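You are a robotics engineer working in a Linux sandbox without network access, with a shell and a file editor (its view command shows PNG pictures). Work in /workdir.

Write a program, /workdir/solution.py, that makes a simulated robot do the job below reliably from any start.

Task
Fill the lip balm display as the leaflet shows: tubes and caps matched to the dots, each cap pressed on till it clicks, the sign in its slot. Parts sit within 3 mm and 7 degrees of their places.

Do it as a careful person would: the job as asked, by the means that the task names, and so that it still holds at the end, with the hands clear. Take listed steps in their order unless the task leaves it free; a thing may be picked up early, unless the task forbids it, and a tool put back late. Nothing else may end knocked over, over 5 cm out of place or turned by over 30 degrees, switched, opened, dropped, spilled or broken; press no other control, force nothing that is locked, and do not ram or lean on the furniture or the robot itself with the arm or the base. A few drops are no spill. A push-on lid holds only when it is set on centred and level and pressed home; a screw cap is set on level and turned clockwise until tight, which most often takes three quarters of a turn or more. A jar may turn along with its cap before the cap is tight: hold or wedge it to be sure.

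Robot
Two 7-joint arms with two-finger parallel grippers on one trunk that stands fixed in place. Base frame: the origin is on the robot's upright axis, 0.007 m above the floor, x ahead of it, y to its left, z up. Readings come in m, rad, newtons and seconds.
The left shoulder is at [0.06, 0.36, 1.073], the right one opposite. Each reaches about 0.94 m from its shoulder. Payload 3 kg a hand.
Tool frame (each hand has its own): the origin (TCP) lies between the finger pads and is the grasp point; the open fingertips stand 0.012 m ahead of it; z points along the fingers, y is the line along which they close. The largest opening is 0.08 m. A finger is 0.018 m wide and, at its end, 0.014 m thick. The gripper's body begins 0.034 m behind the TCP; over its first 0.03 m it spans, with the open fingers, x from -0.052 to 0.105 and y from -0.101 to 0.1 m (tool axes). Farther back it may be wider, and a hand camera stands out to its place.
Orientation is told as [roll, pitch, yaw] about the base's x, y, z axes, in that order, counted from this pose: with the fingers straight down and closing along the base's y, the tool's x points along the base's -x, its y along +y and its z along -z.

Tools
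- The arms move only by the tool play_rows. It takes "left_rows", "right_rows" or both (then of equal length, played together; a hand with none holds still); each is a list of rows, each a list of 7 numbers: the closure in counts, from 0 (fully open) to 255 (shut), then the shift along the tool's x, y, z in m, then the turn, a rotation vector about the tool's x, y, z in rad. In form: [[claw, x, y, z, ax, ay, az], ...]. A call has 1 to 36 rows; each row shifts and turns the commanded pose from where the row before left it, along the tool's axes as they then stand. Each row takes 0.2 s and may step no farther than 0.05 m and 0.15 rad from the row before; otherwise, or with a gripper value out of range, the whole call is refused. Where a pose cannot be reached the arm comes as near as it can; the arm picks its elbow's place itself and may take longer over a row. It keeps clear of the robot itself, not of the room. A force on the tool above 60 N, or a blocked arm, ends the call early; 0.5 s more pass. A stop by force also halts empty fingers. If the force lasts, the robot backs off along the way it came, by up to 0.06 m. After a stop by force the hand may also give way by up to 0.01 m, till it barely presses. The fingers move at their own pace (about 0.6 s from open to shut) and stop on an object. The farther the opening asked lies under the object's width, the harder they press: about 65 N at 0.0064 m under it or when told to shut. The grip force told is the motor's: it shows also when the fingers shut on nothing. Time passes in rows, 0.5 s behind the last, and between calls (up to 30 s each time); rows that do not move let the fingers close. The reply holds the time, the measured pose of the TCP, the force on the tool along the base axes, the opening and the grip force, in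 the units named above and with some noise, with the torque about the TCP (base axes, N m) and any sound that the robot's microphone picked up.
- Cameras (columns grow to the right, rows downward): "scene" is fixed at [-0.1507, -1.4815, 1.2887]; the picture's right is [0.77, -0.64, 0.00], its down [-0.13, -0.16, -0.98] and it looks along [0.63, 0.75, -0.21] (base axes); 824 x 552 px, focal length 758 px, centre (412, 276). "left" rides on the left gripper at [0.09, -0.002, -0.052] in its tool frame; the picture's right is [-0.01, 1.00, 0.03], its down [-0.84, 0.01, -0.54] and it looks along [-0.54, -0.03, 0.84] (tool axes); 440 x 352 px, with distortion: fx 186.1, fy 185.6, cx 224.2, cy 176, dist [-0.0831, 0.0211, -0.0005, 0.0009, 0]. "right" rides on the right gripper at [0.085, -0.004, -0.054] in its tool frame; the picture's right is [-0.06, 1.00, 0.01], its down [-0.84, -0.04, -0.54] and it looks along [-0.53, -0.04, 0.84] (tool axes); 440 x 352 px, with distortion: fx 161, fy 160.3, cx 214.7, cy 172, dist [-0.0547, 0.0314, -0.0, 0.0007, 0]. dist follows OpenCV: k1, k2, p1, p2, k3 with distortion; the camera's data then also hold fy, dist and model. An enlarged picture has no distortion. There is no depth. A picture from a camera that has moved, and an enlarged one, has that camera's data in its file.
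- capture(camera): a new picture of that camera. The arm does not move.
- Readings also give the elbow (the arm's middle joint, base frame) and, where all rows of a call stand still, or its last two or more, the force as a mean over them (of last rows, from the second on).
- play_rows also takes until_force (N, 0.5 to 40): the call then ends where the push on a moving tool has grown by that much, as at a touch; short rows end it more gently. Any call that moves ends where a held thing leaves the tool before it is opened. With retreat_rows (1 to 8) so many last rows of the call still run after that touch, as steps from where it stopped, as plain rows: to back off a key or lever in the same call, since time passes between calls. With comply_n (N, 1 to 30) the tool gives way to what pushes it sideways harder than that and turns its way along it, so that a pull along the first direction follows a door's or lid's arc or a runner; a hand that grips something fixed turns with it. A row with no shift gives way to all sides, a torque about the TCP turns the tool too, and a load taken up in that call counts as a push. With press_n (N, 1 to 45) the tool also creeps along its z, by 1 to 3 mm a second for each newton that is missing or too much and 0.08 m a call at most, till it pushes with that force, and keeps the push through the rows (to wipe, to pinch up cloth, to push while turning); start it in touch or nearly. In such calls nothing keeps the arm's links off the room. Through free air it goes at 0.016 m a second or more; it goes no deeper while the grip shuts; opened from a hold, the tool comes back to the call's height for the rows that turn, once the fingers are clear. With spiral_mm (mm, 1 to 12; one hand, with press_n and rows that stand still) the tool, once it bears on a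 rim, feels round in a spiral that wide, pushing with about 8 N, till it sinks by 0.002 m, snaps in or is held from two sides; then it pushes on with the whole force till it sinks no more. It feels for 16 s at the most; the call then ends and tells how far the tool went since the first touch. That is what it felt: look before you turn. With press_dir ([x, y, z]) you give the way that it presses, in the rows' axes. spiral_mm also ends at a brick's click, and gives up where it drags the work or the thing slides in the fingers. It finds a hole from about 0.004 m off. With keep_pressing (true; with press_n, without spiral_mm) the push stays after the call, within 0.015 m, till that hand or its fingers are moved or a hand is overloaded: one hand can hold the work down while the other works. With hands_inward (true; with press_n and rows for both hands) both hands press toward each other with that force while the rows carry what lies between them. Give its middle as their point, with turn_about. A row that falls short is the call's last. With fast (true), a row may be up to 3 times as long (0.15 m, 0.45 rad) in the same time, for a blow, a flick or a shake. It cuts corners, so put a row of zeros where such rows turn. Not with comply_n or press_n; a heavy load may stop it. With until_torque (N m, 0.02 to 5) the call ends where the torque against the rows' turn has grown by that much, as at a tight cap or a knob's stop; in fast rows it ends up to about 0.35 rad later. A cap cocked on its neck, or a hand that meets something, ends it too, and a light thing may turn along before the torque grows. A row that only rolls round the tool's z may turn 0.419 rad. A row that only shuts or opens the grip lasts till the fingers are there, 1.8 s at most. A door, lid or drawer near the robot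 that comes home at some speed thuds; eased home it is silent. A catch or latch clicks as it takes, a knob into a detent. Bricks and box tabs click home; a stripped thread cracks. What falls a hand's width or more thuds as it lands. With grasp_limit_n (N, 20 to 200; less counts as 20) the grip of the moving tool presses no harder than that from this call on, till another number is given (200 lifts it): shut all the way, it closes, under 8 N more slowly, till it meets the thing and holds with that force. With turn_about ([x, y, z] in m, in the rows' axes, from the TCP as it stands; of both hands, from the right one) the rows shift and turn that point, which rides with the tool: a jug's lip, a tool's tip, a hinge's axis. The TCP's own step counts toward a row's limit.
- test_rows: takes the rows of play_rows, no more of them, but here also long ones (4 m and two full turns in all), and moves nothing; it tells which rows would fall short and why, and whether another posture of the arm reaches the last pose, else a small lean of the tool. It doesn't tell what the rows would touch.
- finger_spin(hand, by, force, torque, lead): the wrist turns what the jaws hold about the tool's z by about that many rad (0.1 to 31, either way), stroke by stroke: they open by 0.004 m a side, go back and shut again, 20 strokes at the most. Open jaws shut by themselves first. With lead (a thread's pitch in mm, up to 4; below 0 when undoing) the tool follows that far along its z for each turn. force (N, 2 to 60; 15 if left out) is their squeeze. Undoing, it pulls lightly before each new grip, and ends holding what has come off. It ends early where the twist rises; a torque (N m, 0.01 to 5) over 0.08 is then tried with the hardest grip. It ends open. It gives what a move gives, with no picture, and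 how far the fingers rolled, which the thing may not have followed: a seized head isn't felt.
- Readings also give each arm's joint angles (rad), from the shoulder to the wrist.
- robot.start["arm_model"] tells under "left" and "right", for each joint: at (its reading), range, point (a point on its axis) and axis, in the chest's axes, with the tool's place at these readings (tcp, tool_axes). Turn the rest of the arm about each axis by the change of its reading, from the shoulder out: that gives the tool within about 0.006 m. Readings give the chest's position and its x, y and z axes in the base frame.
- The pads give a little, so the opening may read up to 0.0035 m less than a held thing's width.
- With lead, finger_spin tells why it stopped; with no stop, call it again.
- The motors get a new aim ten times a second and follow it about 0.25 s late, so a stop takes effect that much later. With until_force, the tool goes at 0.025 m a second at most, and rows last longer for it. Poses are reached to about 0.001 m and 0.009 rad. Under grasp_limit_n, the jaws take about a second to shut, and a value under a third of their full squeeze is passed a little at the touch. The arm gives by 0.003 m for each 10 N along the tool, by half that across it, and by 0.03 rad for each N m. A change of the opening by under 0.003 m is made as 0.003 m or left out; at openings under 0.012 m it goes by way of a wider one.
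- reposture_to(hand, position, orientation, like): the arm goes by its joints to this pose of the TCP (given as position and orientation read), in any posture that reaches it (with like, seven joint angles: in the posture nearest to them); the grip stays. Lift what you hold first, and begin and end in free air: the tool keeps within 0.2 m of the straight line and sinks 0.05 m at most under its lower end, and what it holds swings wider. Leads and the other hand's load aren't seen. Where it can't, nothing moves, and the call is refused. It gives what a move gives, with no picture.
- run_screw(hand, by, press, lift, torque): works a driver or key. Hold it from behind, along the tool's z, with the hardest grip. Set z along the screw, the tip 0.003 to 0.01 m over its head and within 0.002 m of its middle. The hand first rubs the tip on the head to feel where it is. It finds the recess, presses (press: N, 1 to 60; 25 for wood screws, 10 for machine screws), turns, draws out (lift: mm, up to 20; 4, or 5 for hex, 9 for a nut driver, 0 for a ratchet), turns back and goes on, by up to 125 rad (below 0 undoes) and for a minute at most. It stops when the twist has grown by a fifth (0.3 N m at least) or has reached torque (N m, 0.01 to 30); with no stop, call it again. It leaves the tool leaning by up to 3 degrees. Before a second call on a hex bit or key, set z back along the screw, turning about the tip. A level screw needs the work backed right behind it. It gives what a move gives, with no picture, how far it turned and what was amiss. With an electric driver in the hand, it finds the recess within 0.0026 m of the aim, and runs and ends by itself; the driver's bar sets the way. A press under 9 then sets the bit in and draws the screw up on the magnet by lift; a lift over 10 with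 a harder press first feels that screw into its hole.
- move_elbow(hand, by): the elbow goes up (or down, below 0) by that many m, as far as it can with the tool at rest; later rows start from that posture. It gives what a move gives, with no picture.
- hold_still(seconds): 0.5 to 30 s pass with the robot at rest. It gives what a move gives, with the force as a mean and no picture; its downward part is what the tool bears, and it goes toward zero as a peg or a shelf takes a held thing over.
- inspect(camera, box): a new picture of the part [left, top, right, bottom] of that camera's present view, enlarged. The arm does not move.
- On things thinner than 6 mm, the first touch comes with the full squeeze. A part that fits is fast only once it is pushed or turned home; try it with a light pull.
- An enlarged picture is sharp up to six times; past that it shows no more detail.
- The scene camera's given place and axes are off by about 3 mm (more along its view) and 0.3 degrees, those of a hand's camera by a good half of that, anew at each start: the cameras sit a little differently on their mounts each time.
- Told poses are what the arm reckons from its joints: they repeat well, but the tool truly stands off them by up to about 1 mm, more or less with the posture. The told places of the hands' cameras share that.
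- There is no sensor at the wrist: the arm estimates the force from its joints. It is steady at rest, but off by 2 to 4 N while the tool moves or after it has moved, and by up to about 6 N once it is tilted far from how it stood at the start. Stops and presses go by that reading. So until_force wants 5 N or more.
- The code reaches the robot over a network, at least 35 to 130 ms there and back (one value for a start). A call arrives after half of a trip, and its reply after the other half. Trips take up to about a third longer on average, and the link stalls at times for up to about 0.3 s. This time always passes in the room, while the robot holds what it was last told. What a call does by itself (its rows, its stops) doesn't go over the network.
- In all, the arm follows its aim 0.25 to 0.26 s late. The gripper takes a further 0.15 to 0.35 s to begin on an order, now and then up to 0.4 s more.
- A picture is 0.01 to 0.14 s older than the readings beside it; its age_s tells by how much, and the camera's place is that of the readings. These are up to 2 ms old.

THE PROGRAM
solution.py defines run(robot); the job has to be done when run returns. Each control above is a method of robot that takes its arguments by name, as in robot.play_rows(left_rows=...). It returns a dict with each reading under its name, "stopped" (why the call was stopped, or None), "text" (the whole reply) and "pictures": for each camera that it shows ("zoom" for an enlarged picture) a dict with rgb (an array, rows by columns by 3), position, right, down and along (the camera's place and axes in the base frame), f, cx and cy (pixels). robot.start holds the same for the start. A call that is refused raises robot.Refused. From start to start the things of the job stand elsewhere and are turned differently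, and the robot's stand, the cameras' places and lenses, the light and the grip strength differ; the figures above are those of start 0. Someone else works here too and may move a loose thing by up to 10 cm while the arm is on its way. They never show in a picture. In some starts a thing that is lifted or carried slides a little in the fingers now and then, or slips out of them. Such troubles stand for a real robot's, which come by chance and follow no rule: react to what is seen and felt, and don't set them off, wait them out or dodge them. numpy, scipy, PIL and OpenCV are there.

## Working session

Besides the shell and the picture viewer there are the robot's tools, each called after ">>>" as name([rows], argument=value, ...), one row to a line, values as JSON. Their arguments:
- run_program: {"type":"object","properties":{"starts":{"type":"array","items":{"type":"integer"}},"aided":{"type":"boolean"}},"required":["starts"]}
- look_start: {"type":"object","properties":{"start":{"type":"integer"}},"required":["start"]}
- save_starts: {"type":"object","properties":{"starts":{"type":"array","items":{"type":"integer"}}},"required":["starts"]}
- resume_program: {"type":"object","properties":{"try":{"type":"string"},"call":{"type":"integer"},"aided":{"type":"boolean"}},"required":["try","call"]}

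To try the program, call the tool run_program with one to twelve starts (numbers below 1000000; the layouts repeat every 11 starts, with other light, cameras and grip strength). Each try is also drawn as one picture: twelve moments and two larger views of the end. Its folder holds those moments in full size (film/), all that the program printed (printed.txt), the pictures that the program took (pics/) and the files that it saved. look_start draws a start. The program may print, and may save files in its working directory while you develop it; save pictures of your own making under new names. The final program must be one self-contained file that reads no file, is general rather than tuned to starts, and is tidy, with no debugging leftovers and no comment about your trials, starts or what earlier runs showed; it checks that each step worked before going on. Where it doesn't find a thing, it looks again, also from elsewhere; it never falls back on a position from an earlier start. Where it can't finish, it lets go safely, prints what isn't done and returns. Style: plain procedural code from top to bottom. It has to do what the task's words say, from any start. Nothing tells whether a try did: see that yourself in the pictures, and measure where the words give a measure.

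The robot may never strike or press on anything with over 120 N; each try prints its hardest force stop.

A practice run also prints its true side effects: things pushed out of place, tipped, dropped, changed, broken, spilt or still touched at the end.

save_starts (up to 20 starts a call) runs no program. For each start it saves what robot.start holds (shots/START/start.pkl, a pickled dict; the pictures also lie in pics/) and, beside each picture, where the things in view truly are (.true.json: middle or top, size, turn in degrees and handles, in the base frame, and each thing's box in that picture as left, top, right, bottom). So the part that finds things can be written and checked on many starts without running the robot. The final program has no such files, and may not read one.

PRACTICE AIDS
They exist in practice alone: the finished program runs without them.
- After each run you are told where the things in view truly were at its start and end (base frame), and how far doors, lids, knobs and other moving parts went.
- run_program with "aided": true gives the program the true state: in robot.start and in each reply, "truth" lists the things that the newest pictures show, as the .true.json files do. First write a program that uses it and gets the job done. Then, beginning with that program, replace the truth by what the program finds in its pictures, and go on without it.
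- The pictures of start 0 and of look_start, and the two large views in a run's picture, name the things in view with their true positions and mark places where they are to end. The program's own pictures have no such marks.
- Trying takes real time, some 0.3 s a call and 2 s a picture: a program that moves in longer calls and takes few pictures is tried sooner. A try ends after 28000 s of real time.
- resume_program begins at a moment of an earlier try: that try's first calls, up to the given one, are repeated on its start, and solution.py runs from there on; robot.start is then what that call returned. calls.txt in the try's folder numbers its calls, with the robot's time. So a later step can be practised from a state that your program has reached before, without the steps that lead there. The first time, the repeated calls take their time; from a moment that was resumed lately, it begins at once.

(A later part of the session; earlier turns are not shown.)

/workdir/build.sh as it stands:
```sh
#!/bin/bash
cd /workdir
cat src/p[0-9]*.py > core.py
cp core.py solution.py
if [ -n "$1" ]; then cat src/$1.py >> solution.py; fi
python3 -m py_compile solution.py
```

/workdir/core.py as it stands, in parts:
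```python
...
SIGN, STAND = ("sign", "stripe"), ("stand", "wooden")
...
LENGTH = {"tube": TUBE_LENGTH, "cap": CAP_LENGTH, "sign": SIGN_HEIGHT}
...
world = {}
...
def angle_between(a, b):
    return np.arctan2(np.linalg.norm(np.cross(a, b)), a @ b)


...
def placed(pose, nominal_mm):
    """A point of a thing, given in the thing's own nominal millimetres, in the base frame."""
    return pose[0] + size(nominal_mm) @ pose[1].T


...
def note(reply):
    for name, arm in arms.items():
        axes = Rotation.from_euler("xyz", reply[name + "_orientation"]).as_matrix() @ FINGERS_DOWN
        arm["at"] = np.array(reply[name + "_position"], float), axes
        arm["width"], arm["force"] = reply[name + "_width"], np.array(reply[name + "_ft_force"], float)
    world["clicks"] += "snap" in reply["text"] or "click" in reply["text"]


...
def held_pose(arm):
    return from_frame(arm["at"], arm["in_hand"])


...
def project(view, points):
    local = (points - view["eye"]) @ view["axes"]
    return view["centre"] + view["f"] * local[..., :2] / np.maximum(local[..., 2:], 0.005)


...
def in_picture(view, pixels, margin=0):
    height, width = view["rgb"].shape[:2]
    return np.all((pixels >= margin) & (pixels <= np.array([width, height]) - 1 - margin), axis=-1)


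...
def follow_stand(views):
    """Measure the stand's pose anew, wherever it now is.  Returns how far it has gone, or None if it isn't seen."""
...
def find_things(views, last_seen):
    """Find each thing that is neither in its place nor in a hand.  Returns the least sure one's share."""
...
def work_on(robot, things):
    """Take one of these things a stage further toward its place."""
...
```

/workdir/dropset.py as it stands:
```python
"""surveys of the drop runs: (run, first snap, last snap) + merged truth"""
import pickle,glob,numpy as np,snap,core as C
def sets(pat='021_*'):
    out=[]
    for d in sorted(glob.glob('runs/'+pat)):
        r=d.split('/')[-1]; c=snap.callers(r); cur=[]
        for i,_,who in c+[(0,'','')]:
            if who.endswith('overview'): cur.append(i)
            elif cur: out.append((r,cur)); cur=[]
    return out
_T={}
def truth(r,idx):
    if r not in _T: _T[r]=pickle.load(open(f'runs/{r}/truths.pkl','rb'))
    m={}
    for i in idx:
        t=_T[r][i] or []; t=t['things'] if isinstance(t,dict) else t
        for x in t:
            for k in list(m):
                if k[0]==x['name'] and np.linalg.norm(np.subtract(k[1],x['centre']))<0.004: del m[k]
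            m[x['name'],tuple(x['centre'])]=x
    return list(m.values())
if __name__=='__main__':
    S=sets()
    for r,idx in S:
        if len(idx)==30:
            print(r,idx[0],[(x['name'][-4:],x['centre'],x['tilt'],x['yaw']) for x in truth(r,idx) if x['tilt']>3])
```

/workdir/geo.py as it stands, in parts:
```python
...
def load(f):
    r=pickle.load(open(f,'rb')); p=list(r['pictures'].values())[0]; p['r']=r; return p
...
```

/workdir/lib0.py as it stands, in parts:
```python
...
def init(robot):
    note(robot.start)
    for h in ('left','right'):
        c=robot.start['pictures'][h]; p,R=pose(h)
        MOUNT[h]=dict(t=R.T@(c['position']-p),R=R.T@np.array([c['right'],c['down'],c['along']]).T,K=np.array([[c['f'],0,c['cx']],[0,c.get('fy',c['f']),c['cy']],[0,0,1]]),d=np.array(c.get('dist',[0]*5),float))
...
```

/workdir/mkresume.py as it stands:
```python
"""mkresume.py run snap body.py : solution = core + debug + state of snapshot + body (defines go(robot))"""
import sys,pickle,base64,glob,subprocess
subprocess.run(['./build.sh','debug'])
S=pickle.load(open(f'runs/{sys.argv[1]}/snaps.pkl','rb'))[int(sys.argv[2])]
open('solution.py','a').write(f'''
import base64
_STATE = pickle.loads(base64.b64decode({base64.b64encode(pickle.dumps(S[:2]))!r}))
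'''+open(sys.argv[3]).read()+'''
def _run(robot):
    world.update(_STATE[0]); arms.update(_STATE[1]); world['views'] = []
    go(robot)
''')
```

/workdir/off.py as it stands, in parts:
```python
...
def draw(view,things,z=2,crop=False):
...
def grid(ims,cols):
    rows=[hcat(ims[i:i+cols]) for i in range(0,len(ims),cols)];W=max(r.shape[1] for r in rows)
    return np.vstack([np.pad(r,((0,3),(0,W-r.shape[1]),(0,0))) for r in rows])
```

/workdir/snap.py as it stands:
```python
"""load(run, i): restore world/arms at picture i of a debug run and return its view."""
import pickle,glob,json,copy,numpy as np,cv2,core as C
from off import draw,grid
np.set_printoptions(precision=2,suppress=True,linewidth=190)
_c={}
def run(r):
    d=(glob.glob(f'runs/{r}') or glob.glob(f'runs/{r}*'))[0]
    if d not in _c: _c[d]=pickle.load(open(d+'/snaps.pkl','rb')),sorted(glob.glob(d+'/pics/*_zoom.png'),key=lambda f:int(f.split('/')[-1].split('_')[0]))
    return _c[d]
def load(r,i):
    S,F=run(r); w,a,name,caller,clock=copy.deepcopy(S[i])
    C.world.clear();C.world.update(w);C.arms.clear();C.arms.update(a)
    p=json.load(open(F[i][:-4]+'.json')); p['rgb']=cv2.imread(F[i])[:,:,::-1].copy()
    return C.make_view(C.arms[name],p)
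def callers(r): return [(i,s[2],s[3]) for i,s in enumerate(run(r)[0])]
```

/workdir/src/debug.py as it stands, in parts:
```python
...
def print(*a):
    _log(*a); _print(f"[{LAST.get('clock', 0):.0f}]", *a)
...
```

>>> resume_program(try="022_start29", call=356, aided=true)

```text
start 29: the program ran to its end; ended at 518 s after 6 calls; force stops 0; side effects: wj balm header is still touched; picture: runs/023_start29/film.png
truly, at the start (base frame, m): lip balm display stand middle [0.779, -0.002, 0.771], turned -77.0 degrees; open lip balm tube middle [0.77, 0.301, 0.773], turned 19.0 degrees; open lip balm tube middle [0.832, 0.223, 0.773], turned 135.0 degrees; open lip balm tube middle [0.816, 0.263, 0.773], turned -124.0 degrees; open lip balm tube middle [0.769, 0.25, 0.773], turned -51.0 degrees; open lip balm tube middle [0.763, 0.222, 0.773], turned 151.0 degrees; open lip balm tube middle [0.83, 0.172, 0.773], turned 88.0 degrees; open lip balm tube middle [0.817, 0.306, 0.773], turned 150.0 degrees; header sign middle [0.881, -0.231, 0.785], turned 88.0 degrees; lip balm cap middle [0.725, -0.225, 0.752], turned -6.0 degrees; lip balm cap middle [0.723, -0.276, 0.752], turned -68.0 degrees; lip balm cap middle [0.75, -0.15, 0.752], turned -78.0 degrees; lip balm cap middle [0.796, -0.292, 0.752], turned 21.0 degrees; lip balm cap middle [0.813, -0.269, 0.752], turned 102.0 degrees; lip balm cap middle [0.806, -0.15, 0.752], turned -61.0 degrees; lip balm cap middle [0.8, -0.19, 0.752], turned -128.0 degrees
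truly, at the end (base frame, m): lip balm display stand middle [0.79, -0.014, 0.771], turned -76.0 degrees; open lip balm tube middle [0.784, 0.051, 0.8], turned 51.0 degrees; open lip balm tube middle [0.795, 0.009, 0.8], turned 146.0 degrees; open lip balm tube middle [0.805, -0.033, 0.8], turned -53.0 degrees; open lip balm tube middle [0.815, -0.075, 0.8], turned 9.0 degrees; open lip balm tube middle [0.748, 0.02, 0.785], turned 41.0 degrees; open lip balm tube middle [0.758, -0.022, 0.785], turned 78.0 degrees; open lip balm tube middle [0.768, -0.064, 0.785], turned 110.0 degrees; header sign middle [0.886, -0.239, 0.812], turned 85.0 degrees; lip balm cap middle [0.784, 0.051, 0.827], turned -4.0 degrees; lip balm cap middle [0.795, 0.009, 0.827], turned -54.0 degrees; lip balm cap middle [0.805, -0.033, 0.827], turned -82.0 degrees; lip balm cap middle [0.815, -0.075, 0.827], turned 32.0 degrees; lip balm cap middle [0.748, 0.02, 0.812], turned 74.0 degrees; lip balm cap middle [0.758, -0.022, 0.812], turned -121.0 degrees; lip balm cap middle [0.768, -0.064, 0.812], turned -107.0 degrees
[518] the right arm fell 6 mm short
```

```bash
cd /workdir && cut -c1-330 runs/023_start29/moves.txt
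```

```text
[511.5] take>grip>set_fingers r at=[ 868.5 -281.5  815.4] miss=[ 0.8 -0.4  1.7] [ 0.1  0.7 -0.4] F=[ 4.4 -1.2  2.2] T=[ 0.39  0.53 -0.2 ] w=5.5 g=26.1 q=[-0.04  1.05  0.18  1.21 -0.01  0.59 -1.52] ["right joints allow a turn about the tool's z of: [4.014, -2.443]"]
[512.6] take>grip>set_fingers r at=[ 868.4 -281.5  815.5] miss=[-0.1  0.   0.1] [ 0.1  0.7 -0.4] F=[ 4.2 -1.3  2.4] T=[ 0.39  0.55 -0.2 ] w=5.5 g=25.5 q=[-0.04  1.05  0.18  1.21 -0.01  0.59 -1.52] ["right joints allow a turn about the tool's z of: [4.014, -2.443]"]
[513.8] take>grip>set_fingers r at=[ 868.3 -281.5  815.6] miss=[-0.2  0.   0.2] [ 0.2  0.8 -0.3] F=[ 3.7 -1.3  2.6] T=[ 0.42  0.54 -0.2 ] w=5.5 g=25.7 q=[-0.04  1.05  0.18  1.21 -0.01  0.59 -1.52] ["right joints allow a turn about the tool's z of: [4.014, -2.443]"]
[515.7] take>move r at=[ 867.8 -278.5  839.3] miss=[-2.98  3.05 -6.01] [-0.5  1.3 -0.1] F=[ 0.8  3.2 -6.4] T=[-0.15  0.69 -0.39] w=5.0 g=26.2 q=[-0.04  1.    0.18  1.22 -0.02  0.63 -1.51] ["right joints allow a turn about the tool's z of: [4.014, -2.443]"]
[516.9] take>move r at=[ 867.7 -278.5  839.5] miss=[-3.08  3.05 -5.81] [-0.5  1.3 -0.1] F=[ 0.   2.9 -5.9] T=[-0.09  0.68 -0.38] w=5.0 g=26.5 q=[-0.04  1.    0.18  1.22 -0.02  0.63 -1.51] ["right joints allow a turn about the tool's z of: [4.014, -2.443]"]
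[518.2] take>move r at=[ 872.7 -284.6  849.7] miss=[ 1.92 -3.05  4.39] [-0.1 -0.  -0.1] F=[ 0.4 -0.3  0.9] T=[ 0.31  0.08 -0.17] w=2.5 g=26.3 q=[-0.05  1.    0.19  1.22 -0.01  0.62 -1.53] ["right joints allow a turn about the tool's z of: [4.014, -2.443]"]
```

```bash
cd /workdir && awk '$2>=775 && $2<=800' runs/022_start28/calls.txt | tr '\n' ';'; cat > b1.py <<'E'
def go(robot):
    note(robot.start)
    try: work_on(robot, [SIGN])
    except RuntimeError as e: print(e)
E
python3 - <<'E'
import pickle
S=pickle.load(open('/workdir/runs/022_start28/snaps.pkl','rb'))
for i in (149,150,151): print(i,S[i][2:], S[i][1]['right']['aim'][0], S[i][1]['right']['at'][0], S[i][1]['right']['force'])
E
sed -i 's/^    note(robot.start)$//' b1.py; python3 mkresume.py 022_start28 149 b1.py
```

```text
482 776.2 s play_rows;483 777.4 s play_rows;484 777.6 s inspect;485 777.7 s inspect;486 777.9 s inspect;487 781.5 s play_rows;488 782.8 s play_rows;489 787.2 s play_rows;490 788.4 s play_rows;491 788.6 s inspect;492 790.5 s play_rows;493 791.7 s play_rows;494 792.9 s play_rows;495 799.2 s play_rows;149 ('right', 'survey>overview', 777.4) [ 0.73 -0.28  1.  ] [ 0.7304 -0.2798  0.9998] [ 1.6  3.1 -1.2]
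150 ('right', 'carry_sign>look_at', 788.4) [ 0.82116934 -0.01292932  0.97664844] [ 0.8216 -0.0128  0.9769] [0.5 3.3 0. ]
151 ('left', 'survey>overview', 804.7) [ 0.4995 -0.4004  1.0403] [ 0.4997 -0.4004  1.04  ] [ 1.5  2.6 -0.6]
```

>>> resume_program(try="022_start28", call=486, aided=true)

```text
start 28: the program ran to its end; ended at 795 s after 10 calls; force stops 0; side effects: wj balm header is still touched; wj balm header does not stay where it was left; picture: runs/024_start28/film.png
truly, at the start (base frame, m): lip balm display stand middle [0.785, 0.104, 0.767], turned -103.0 degrees; open lip balm tube middle [0.808, 0.308, 0.77], turned -42.0 degrees; open lip balm tube middle [0.805, 0.412, 0.77], turned 148.0 degrees; open lip balm tube middle [0.729, 0.369, 0.77], turned 146.0 degrees; open lip balm tube middle [0.801, 0.278, 0.77], turned -171.0 degrees; open lip balm tube middle [0.73, 0.318, 0.77], turned -125.0 degrees; open lip balm tube middle [0.734, 0.42, 0.77], turned -43.0 degrees; open lip balm tube middle [0.775, 0.385, 0.77], turned 174.0 degrees; header sign middle [0.887, -0.112, 0.781], turned 93.0 degrees; lip balm cap middle [0.825, -0.069, 0.748], turned -64.0 degrees; lip balm cap middle [0.753, -0.18, 0.748], turned -54.0 degrees; lip balm cap middle [0.779, -0.103, 0.748], turned 154.0 degrees; lip balm cap middle [0.803, -0.04, 0.748], turned 104.0 degrees; lip balm cap middle [0.751, -0.061, 0.748], turned 144.0 degrees; lip balm cap middle [0.812, -0.178, 0.748], turned -101.0 degrees; lip balm cap middle [0.806, -0.125, 0.748], turned -167.0 degrees
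truly, at the end (base frame, m): lip balm display stand middle [0.792, 0.047, 0.767], turned -105.0 degrees; open lip balm tube middle [0.819, 0.106, 0.796], turned 17.0 degrees; open lip balm tube middle [0.807, 0.065, 0.796], turned 77.0 degrees; open lip balm tube middle [0.796, 0.024, 0.796], turned -167.0 degrees; open lip balm tube middle [0.785, -0.017, 0.796], turned 177.0 degrees; open lip balm tube middle [0.772, 0.097, 0.781], turned 93.0 degrees; open lip balm tube middle [0.761, 0.056, 0.781], turned 5.0 degrees; open lip balm tube middle [0.749, 0.015, 0.781], turned -128.0 degrees; header sign middle [0.831, 0.009, 0.853], turned 75.0 degrees; lip balm cap middle [0.819, 0.106, 0.823], turned 67.0 degrees; lip balm cap middle [0.807, 0.065, 0.823], turned 48.0 degrees; lip balm cap middle [0.796, 0.024, 0.823], turned -168.0 degrees; lip balm cap middle [0.785, -0.017, 0.823], turned 121.0 degrees; lip balm cap middle [0.772, 0.097, 0.808], turned 123.0 degrees; lip balm cap middle [0.761, 0.056, 0.808], turned -144.0 degrees; lip balm cap middle [0.749, 0.015, 0.808], turned 154.0 degrees
[795] the right arm fell 15 mm short
```

```bash
cd /workdir && cut -c1-250 runs/024_start28/moves.txt; cat runs/024_start28/log.txt
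```

```text
[780.8] travel>travel>move l at=[ 499.8  401.1 1038.5] miss=[-0.2  1.1 -1.5] [-0.4 -0.3 -0.1] F=[-2.  -0.7  1.8] T=[ 0.05 -0.21 -0.08] w=79.8 g=0.1 q=[-0.03 -0.28 -0.07  2.47 -0.01  0.95 -0.09] ["left joints allow a turn about the tool's z of: [4.363
[782.1] travel>travel>move l at=[ 500.   399.7 1039.6] miss=[ 0.  -0.3 -0.4] [-0.4 -0.3 -0.1] F=[-1.4  0.4  1.7] T=[-0.06 -0.16 -0.09] w=79.8 g=0.1 q=[-0.03 -0.28 -0.06  2.46 -0.01  0.95 -0.08] ["left joints allow a turn about the tool's z of: [4.363
[786.5] travel>travel>move r at=[817.4  45.2 975.4] miss=[ 2.23 -0.28 -1.25] [-0.2 -0.1 -0.6] F=[0.  3.2 0.9] T=[-0.54  0.03  0.  ] w=2.4 g=20.5 q=[-2.4  -1.25  2.18  0.68  1.39  1.27 -1.23] ["right joints allow a turn about the tool's z of: [3.316, 
[787.8] travel>travel>move r at=[814.8  45.2 977.2] miss=[-0.37 -0.28  0.55] [-0.3 -0.  -0.6] F=[ 0.1  2.3 -0.1] T=[-0.24  0.13  0.04] w=2.4 g=20.4 q=[-2.38 -1.24  2.17  0.71  1.39  1.27 -1.24] ["right joints allow a turn about the tool's z of: [3.31
[790.3] travel>travel>move r at=[823.3 -14.4 976.4] miss=[-0.01 -0.15 -0.25] [ 0.1 -0.1 -0.5] F=[-0.9  4.1  0. ] T=[-0.29  0.13 -0.06] w=2.4 g=20.6 q=[-2.34 -1.16  2.15  0.94  1.41  1.26 -1.37] ["right joints allow a turn about the tool's z of: [3.31
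[792.3] insert_sign>carry_sign>move r at=[824.7 -18.3 913.3] miss=[ 1.61 -4.23 15.06] [ 0.5 -0.4 -0.6] F=[-2.8 -4.4 22.6] T=[-0.28  0.4   0.03] w=2.4 g=20.4 q=[-2.35 -1.23  2.19  0.96  1.46  1.19 -1.44] ["right joints allow a turn about the tool's z 
[793.6] insert_sign>carry_sign>move r at=[824.7 -18.2 912.8] miss=[ 1.61 -4.13 14.56] [ 0.5 -0.4 -0.6] F=[-2.6 -4.1 21.9] T=[-0.27  0.38  0.02] w=2.4 g=20.5 q=[-2.35 -1.23  2.19  0.96  1.46  1.19 -1.44] ["right joints allow a turn about the tool's z 
[794.8] insert_sign>carry_sign>move r at=[824.6 -17.9 912.6] miss=[ 1.51 -3.83 14.36] [ 0.5 -0.4 -0.6] F=[-2.8 -3.9 21.6] T=[-0.24  0.37  0.  ] w=2.4 g=20.5 q=[-2.35 -1.23  2.19  0.96  1.46  1.19 -1.44] ["right joints allow a turn about the tool's z 
[795] the right arm fell 15 mm short
[795] real 35 cpu 1 pictures 2
```

```bash
cd /workdir
./build.sh; cat > t_drop.py <<'E'
import sys,time,snap,dropset,cv2,numpy as np,core as C
bad=tot=0
for r,idx in dropset.sets(sys.argv[1] if len(sys.argv)>1 else '021_*'):
    if len(idx)<18: continue
    views=[snap.load(r,i) for i in idx[:18]]
    snap.load(r,idx[0]); T=dropset.truth(r,idx); t0=time.time()
    C.follow_stand(views); worst=C.find_things(views,C.world['loose']); out=[]
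    for th in [(k,c) for k in ('tube','cap') for c in C.HOLES]:
        if th in C.world['done']: continue
        p=C.world['loose'].get(th)
        if p is None: out.append((th,'missing')); continue
        c=C.placed(p,(0,0,C.LENGTH[th[0]]/2)); t=min((t for t in T if th[0] in t['name']),key=lambda t:np.linalg.norm(c-t['centre']))
        e=np.linalg.norm(c-t['centre'])*1e3; tilt=np.degrees(C.angle_between(p[1][:,2],C.UP))
        tot+=t['tilt']>5
        if e>4.2 or abs(tilt-t['tilt'])>10: out.append((' '.join(th),round(e,1),round(tilt),t['tilt']))
    bad+=len(out)
    print(r,idx[0],f'{worst:.2f} {time.time()-t0:.0f}s',str(out).replace('np.float64',''))
print(bad,tot)
E
python3 t_drop.py; grep -h "measure_in_hand" runs/022_*/log.txt | awk -F'true tilt=' '{split($2,a," mine="); if (a[1]>2||a[2]>2) print}' | cut -c1-140
```

```text
021_start0 18 0.54 11s [('tube red', (4.5), 91, 90)]
021_start0 42 0.53 10s [('tube red', (4.7), 91, 90)]
021_start0 66 0.54 10s [('tube red', (4.7), 91, 90)]
021_start0 90 0.53 10s [('tube red', (4.6), 91, 90)]
021_start1 19 0.70 11s []
021_start1 43 0.57 13s [('cap blue', (3.3), 106, 47)]
021_start1 65 0.62 11s [('cap blue', (2.5), 112, 47)]
021_start1 89 0.00 13s [('tube green', (11.0), 99, 75), ('tube pink', (87.8), 0, 75), ('cap blue', (2.1), 112, 47), (('cap', 'pink'), 'missing')]
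021_start2 18 0.67 10s []
021_start2 42 0.50 11s [('cap orange', (6.8), 105, 137)]
021_start2 66 0.47 11s [('cap orange', (7.9), 112, 137)]
021_start2 90 0.45 11s [('tube green', (4.2), 89, 90), ('cap orange', (8.5), 116, 137)]
021_start4 18 0.68 10s []
021_start4 42 0.65 10s []
021_start4 66 0.77 10s []
021_start4 90 0.81 11s []
021_start5 18 0.70 11s []
021_start5 42 0.70 11s [('cap blue', (1.9), 0, 180)]
021_start5 66 0.71 11s [('cap blue', (1.9), 0, 180)]
021_start5 90 0.38 11s [('tube orange', (556.3), 91, 90), ('tube pink', (10.6), 0, 0), ('cap blue', (2.0), 0, 180)]
021_start9 18 0.70 10s []
021_start9 42 0.20 11s [(('tube', 'orange'), 'missing'), ('cap blue', (5.3), 87, 138)]
021_start9 66 0.20 10s [(('tube', 'orange'), 'missing'), ('cap green', (0.3), 0, 180), ('cap blue', (3.8), 90, 138)]
021_start9 90 0.21 11s [(('tube', 'orange'), 'missing'), ('cap green', (0.4), 0, 180), ('cap blue', (3.1), 91, 138)]
27 81
[202] measure_in_hand #42 True in_hand=[ 1.37 -0.08 17.56] ang=-4.7 err=[-0.67 -0.01  0.41] true tilt=0 mine=5.1
[204] measure_in_hand #44 True in_hand=[ 1.38 -0.07 17.56] ang=-4.7 err=[-0.22 -0.4   0.37] true tilt=5 mine=0.2
[210] measure_in_hand #46 True in_hand=[ 1.17 -0.24 17.63] ang=-4.7 err=[0.14 0.16 0.02] true tilt=5 mine=0.2
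[205] measure_in_hand #42 True in_hand=[ 0.28 -0.22 17.12] ang=-2.0 err=[-0.08 -0.54 -0.92] true tilt=0 mine=7.9
[207] measure_in_hand #44 True in_hand=[ 0.16 -0.26 17.1 ] ang=-2.0 err=[-0.98 -1.09 -0.02] true tilt=8 mine=0.2
[213] measure_in_hand #46 True in_hand=[ 0.38 -0.06 16.42] ang=-2.1 err=[-0.8  -0.52  0.35] true tilt=4 mine=0.1
[228] measure_in_hand #46 True in_hand=[-4.35 -0.13 19.84] ang=15.9 err=[-0.92  0.7  -2.55] true tilt=0 mine=8.9
[229] measure_in_hand #48 True in_hand=[-4.41 -0.06 19.86] ang=16.0 err=[-2.33  0.58 -2.12] true tilt=9 mine=0.3
[273] measure_in_hand #52 True in_hand=[-7.41 -0.16 22.38] ang=18.7 err=[-1.71  1.28 -4.37] true tilt=0 mine=11.2
[275] measure_in_hand #53 True in_hand=[-7.57 -0.2  22.49] ang=18.7 err=[-3.29  1.67 -4.54] true tilt=11 mine=0.1
[349] measure_in_hand #62 True in_hand=[ 7.13  0.01 14.6 ] ang=-32.4 err=[-1.21 -0.51 -0.32] true tilt=0 mine=7.0
[351] measure_in_hand #64 True in_hand=[ 7.23  0.04 15.  ] ang=-32.4 err=[-1.06 -0.12 -0.84] true tilt=7 mine=0.2
[532] measure_in_hand #89 True in_hand=[ 1.93 -0.02 16.88] ang=-4.7 err=[-1.87 -0.42  0.39] true tilt=0 mine=4.9
[533] measure_in_hand #91 True in_hand=[ 1.89  0.04 16.79] ang=-4.7 err=[-1.72 -0.6   0.41] true tilt=5 mine=0.3
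[325] measure_in_hand #58 True in_hand=[-0.5   0.05 17.61] ang=6.1 err=[ 0.15  0.37 -0.1 ] true tilt=0 mine=16.1
[365] measure_in_hand #71 True in_hand=[-1.27  0.11 26.24] ang=6.1 err=[-0.1  -0.1  -7.31] true tilt=17 mine=0.1
[367] measure_in_hand #73 True in_hand=[-0.7   0.24 19.97] ang=6.1 err=[-0.26 -0.46 -1.01] true tilt=17 mine=0.1
[369] measure_in_hand #75 True in_hand=[ 3.85 -0.07 17.79] ang=-10.2 err=[2.17 1.01 1.88] true tilt=17 mine=16.3
[372] measure_in_hand #77 True in_hand=[ 3.8  -0.14 17.83] ang=-10.2 err=[2.01 0.92 0.94] true tilt=11 mine=10.0
[766] measure_in_hand #168 True in_hand=[ 1.9  -0.12 18.64] ang=-9.8 err=[-0.96 -1.03 -0.53] true tilt=1 mine=5.0
[768] measure_in_hand #169 True in_hand=[ 1.57 -0.01 18.89] ang=-9.8 err=[-0.54 -1.04 -0.66] true tilt=4 mine=0.1
[230] measure_in_hand #48 True in_hand=[ 1.37 -0.15 17.51] ang=-4.8 err=[-0.4  -0.71 -0.29] true tilt=0 mine=4.7
[231] measure_in_hand #50 True in_hand=[ 1.35  0.1  17.47] ang=-4.8 err=[-0.28 -0.55  0.61] true tilt=5 mine=0.1
[237] measure_in_hand #52 True in_hand=[ 1.45 -0.02 17.33] ang=-4.9 err=[-0.89 -0.74  0.34] true tilt=5 mine=0.3
[271] measure_in_hand #56 True in_hand=[ 0.64 -0.04 17.71] ang=-4.8 err=[-0.09 -0.29 -0.27] true tilt=0 mine=5.0
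[273] measure_in_hand #58 True in_hand=[ 0.53 -0.09 17.72] ang=-4.8 err=[-0.14 -0.54  0.23] true tilt=5 mine=0.1
[364] measure_in_hand #58 True in_hand=[ 1.21 -0.1  16.61] ang=-7.9 err=[ 0.07 -0.62 -1.45] true tilt=1 mine=3.0
[366] measure_in_hand #60 True in_hand=[ 1.09 -0.13 16.58] ang=-7.9 err=[ 0.66 -0.21 -1.26] true tilt=3 mine=0.2
```

```bash
cd /workdir && cat > t_a.py <<'E'
import snap,cv2,glob,re,numpy as np,core as C
ims=[]
for f in sorted(glob.glob('runs/022_*/log.txt')):
    r=f.split('/')[1]
    for l in open(f):
        m=re.search(r'measure_in_hand #(\d+).*true tilt=(\d+) mine=([\d.]+)',l)
        if m and int(m[2])<2 and float(m[3])>2.5:
            v=snap.load(r,int(m[1])); a=v['arm']; 
            if not a['held']: continue
            im=snap.draw(v,{a['held']:C.held_pose(a)},2,True); ims.append(cv2.resize(im,(300,300))); print(r,m[1],a['held'])
cv2.imwrite('v/a.png',snap.grid(ims,6))
E
python3 t_a.py
```

```text
022_start22 42 ('cap', 'orange')
022_start23 42 ('cap', 'orange')
022_start25 46 ('cap', 'green')
022_start25 52 ('cap', 'orange')
022_start25 62 ('cap', 'yellow')
022_start25 89 ('cap', 'pink')
022_start27 58 ('cap', 'green')
022_start27 168 ('cap', 'purple')
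022_start29 48 ('cap', 'yellow')
022_start29 56 ('cap', 'green')
022_start30 58 ('cap', 'orange')
```

View /workdir/v/a.png

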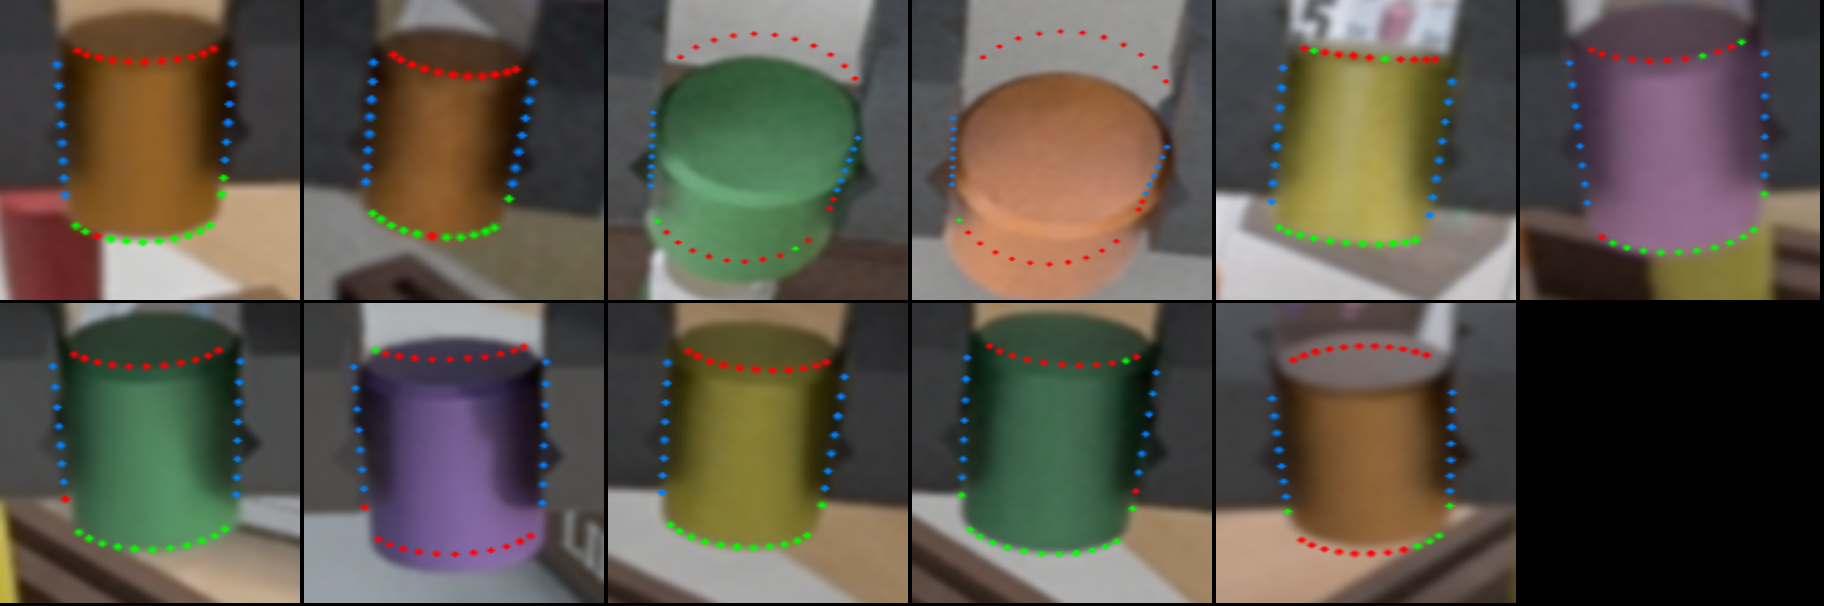

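```bash
cd /workdir && cat > t_a.py <<'E'
import snap,cv2,glob,re,pickle,numpy as np,core as C
for d in sorted(glob.glob('runs/02[02]_*')):
    S=pickle.load(open(d+'/snaps.pkl','rb'));T=pickle.load(open(d+'/truths.pkl','rb')); out=[]; last=None
    for s,t in zip(S,T):
        w,a,name=s[:3]; C.world.update(w); arm=a[name]; th=arm['held']
        if th and th!=last and t:
            t=t['things'] if isinstance(t,dict) else t
            c=C.placed(C.held_pose(arm),(0,0,C.LENGTH[th[0]]/2)); ts=[x for x in t if th[0] in x['name']]
            if ts:
                x=min(ts,key=lambda x:np.linalg.norm(c-x['centre'])); e=(x['centre']-c)@arm['at'][1]*1e3
                if np.linalg.norm(e)>2.6: out.append(f"{th[0]} {e.round(1)} tilt{np.degrees(C.angle_between(arm['at'][1][:,2],-C.UP)):.0f}/{x['tilt']}")
        last=th
    print(d[5:],out[:5])
import dropset
ims=[]
for r,idx in dropset.sets():
    if len(idx)!=30: continue
    views=[snap.load(r,i) for i in idx[:18]]; snap.load(r,idx[0]); C.follow_stand(views); C.find_things(views,C.world['loose'])
    for t in dropset.truth(r,idx):
        if 'cap' in t['name'] and t['tilt']>5:
            row=[]
            for v in views:
                p=C.project(v,np.array(t['centre']))
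                if C.in_picture(v,p,16) and len(row)<5: 
                    im=cv2.getRectSubPix(v['rgb'],(40,40),tuple(p.tolist())); row.append(cv2.resize(np.clip(255*(im/255)**0.75,0,255).astype(np.uint8)[::-1,::-1,::-1],(100,100),interpolation=cv2.INTER_CUBIC))
            ims.append(np.hstack(row+[np.zeros((100,100,3),np.uint8)]*(5-len(row))))
cv2.imwrite('v/a.png',snap.grid(ims,3))
E
python3 t_a.py
```

```text
020_start10 ['tube [-1.2 -0.3  3.5] tilt20/0']
020_start3 ['cap [1.9 0.  3.2] tilt35/0', 'cap [ 4.9  0.4 -3.4] tilt1/35', 'cap [ 4.4 -0.2 -2.5] tilt1/35', 'cap [ 5.  -0.4 -2.7] tilt1/35', 'cap [ 4.6 -0.5 -2.8] tilt1/35']
020_start6 ['tube [-2.5 -0.6  1.3] tilt0/0', 'cap [-2.8  0.2  0.6] tilt15/0', 'sign [1.7 0.2 3.1] tilt30/6']
020_start8 []
022_start22 []
022_start23 ['sign [1.5 0.1 2.4] tilt20/4']
022_start24 ['tube [-0.5  0.2  3.8] tilt20/0', 'cap [-2.6  0.3  0.5] tilt15/0', 'sign [6.8 0.3 8.5] tilt0/29', 'sign [6.9 1.  8.9] tilt0/29']
022_start25 ['cap [2.8 0.4 2.7] tilt30/0', 'sign [-2.4  0.7  0.9] tilt40/0', 'sign [-2.7  0.5  1.3] tilt44/4']
022_start26 []
022_start27 ['tube [-1.2 -0.1  2.9] tilt25/1', 'cap [-0.9  0.2  2.6] tilt0/14', 'cap [-0.5  0.   3.1] tilt0/14']
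022_start28 ['sign [36.5  0.3 15.6] tilt0/70', 'sign [36.7 -0.1 15.8] tilt0/70', 'sign [34.6  0.1 13.6] tilt0/68', 'sign [34.5  0.2 14.1] tilt0/68', 'sign [32.9 -0.4 13.2] tilt0/66']
022_start29 ['sign [ 6.4  0.2 10. ] tilt0/22', 'sign [ 6.7  0.1 10.2] tilt0/22']
022_start30 ['sign [-2.3 -0.3  1.6] tilt30/0']
022_start31 ['tube [-1.3  0.4  2.5] tilt15/0', 'sign [-3.1  0.7  0.6] tilt14/4']
```

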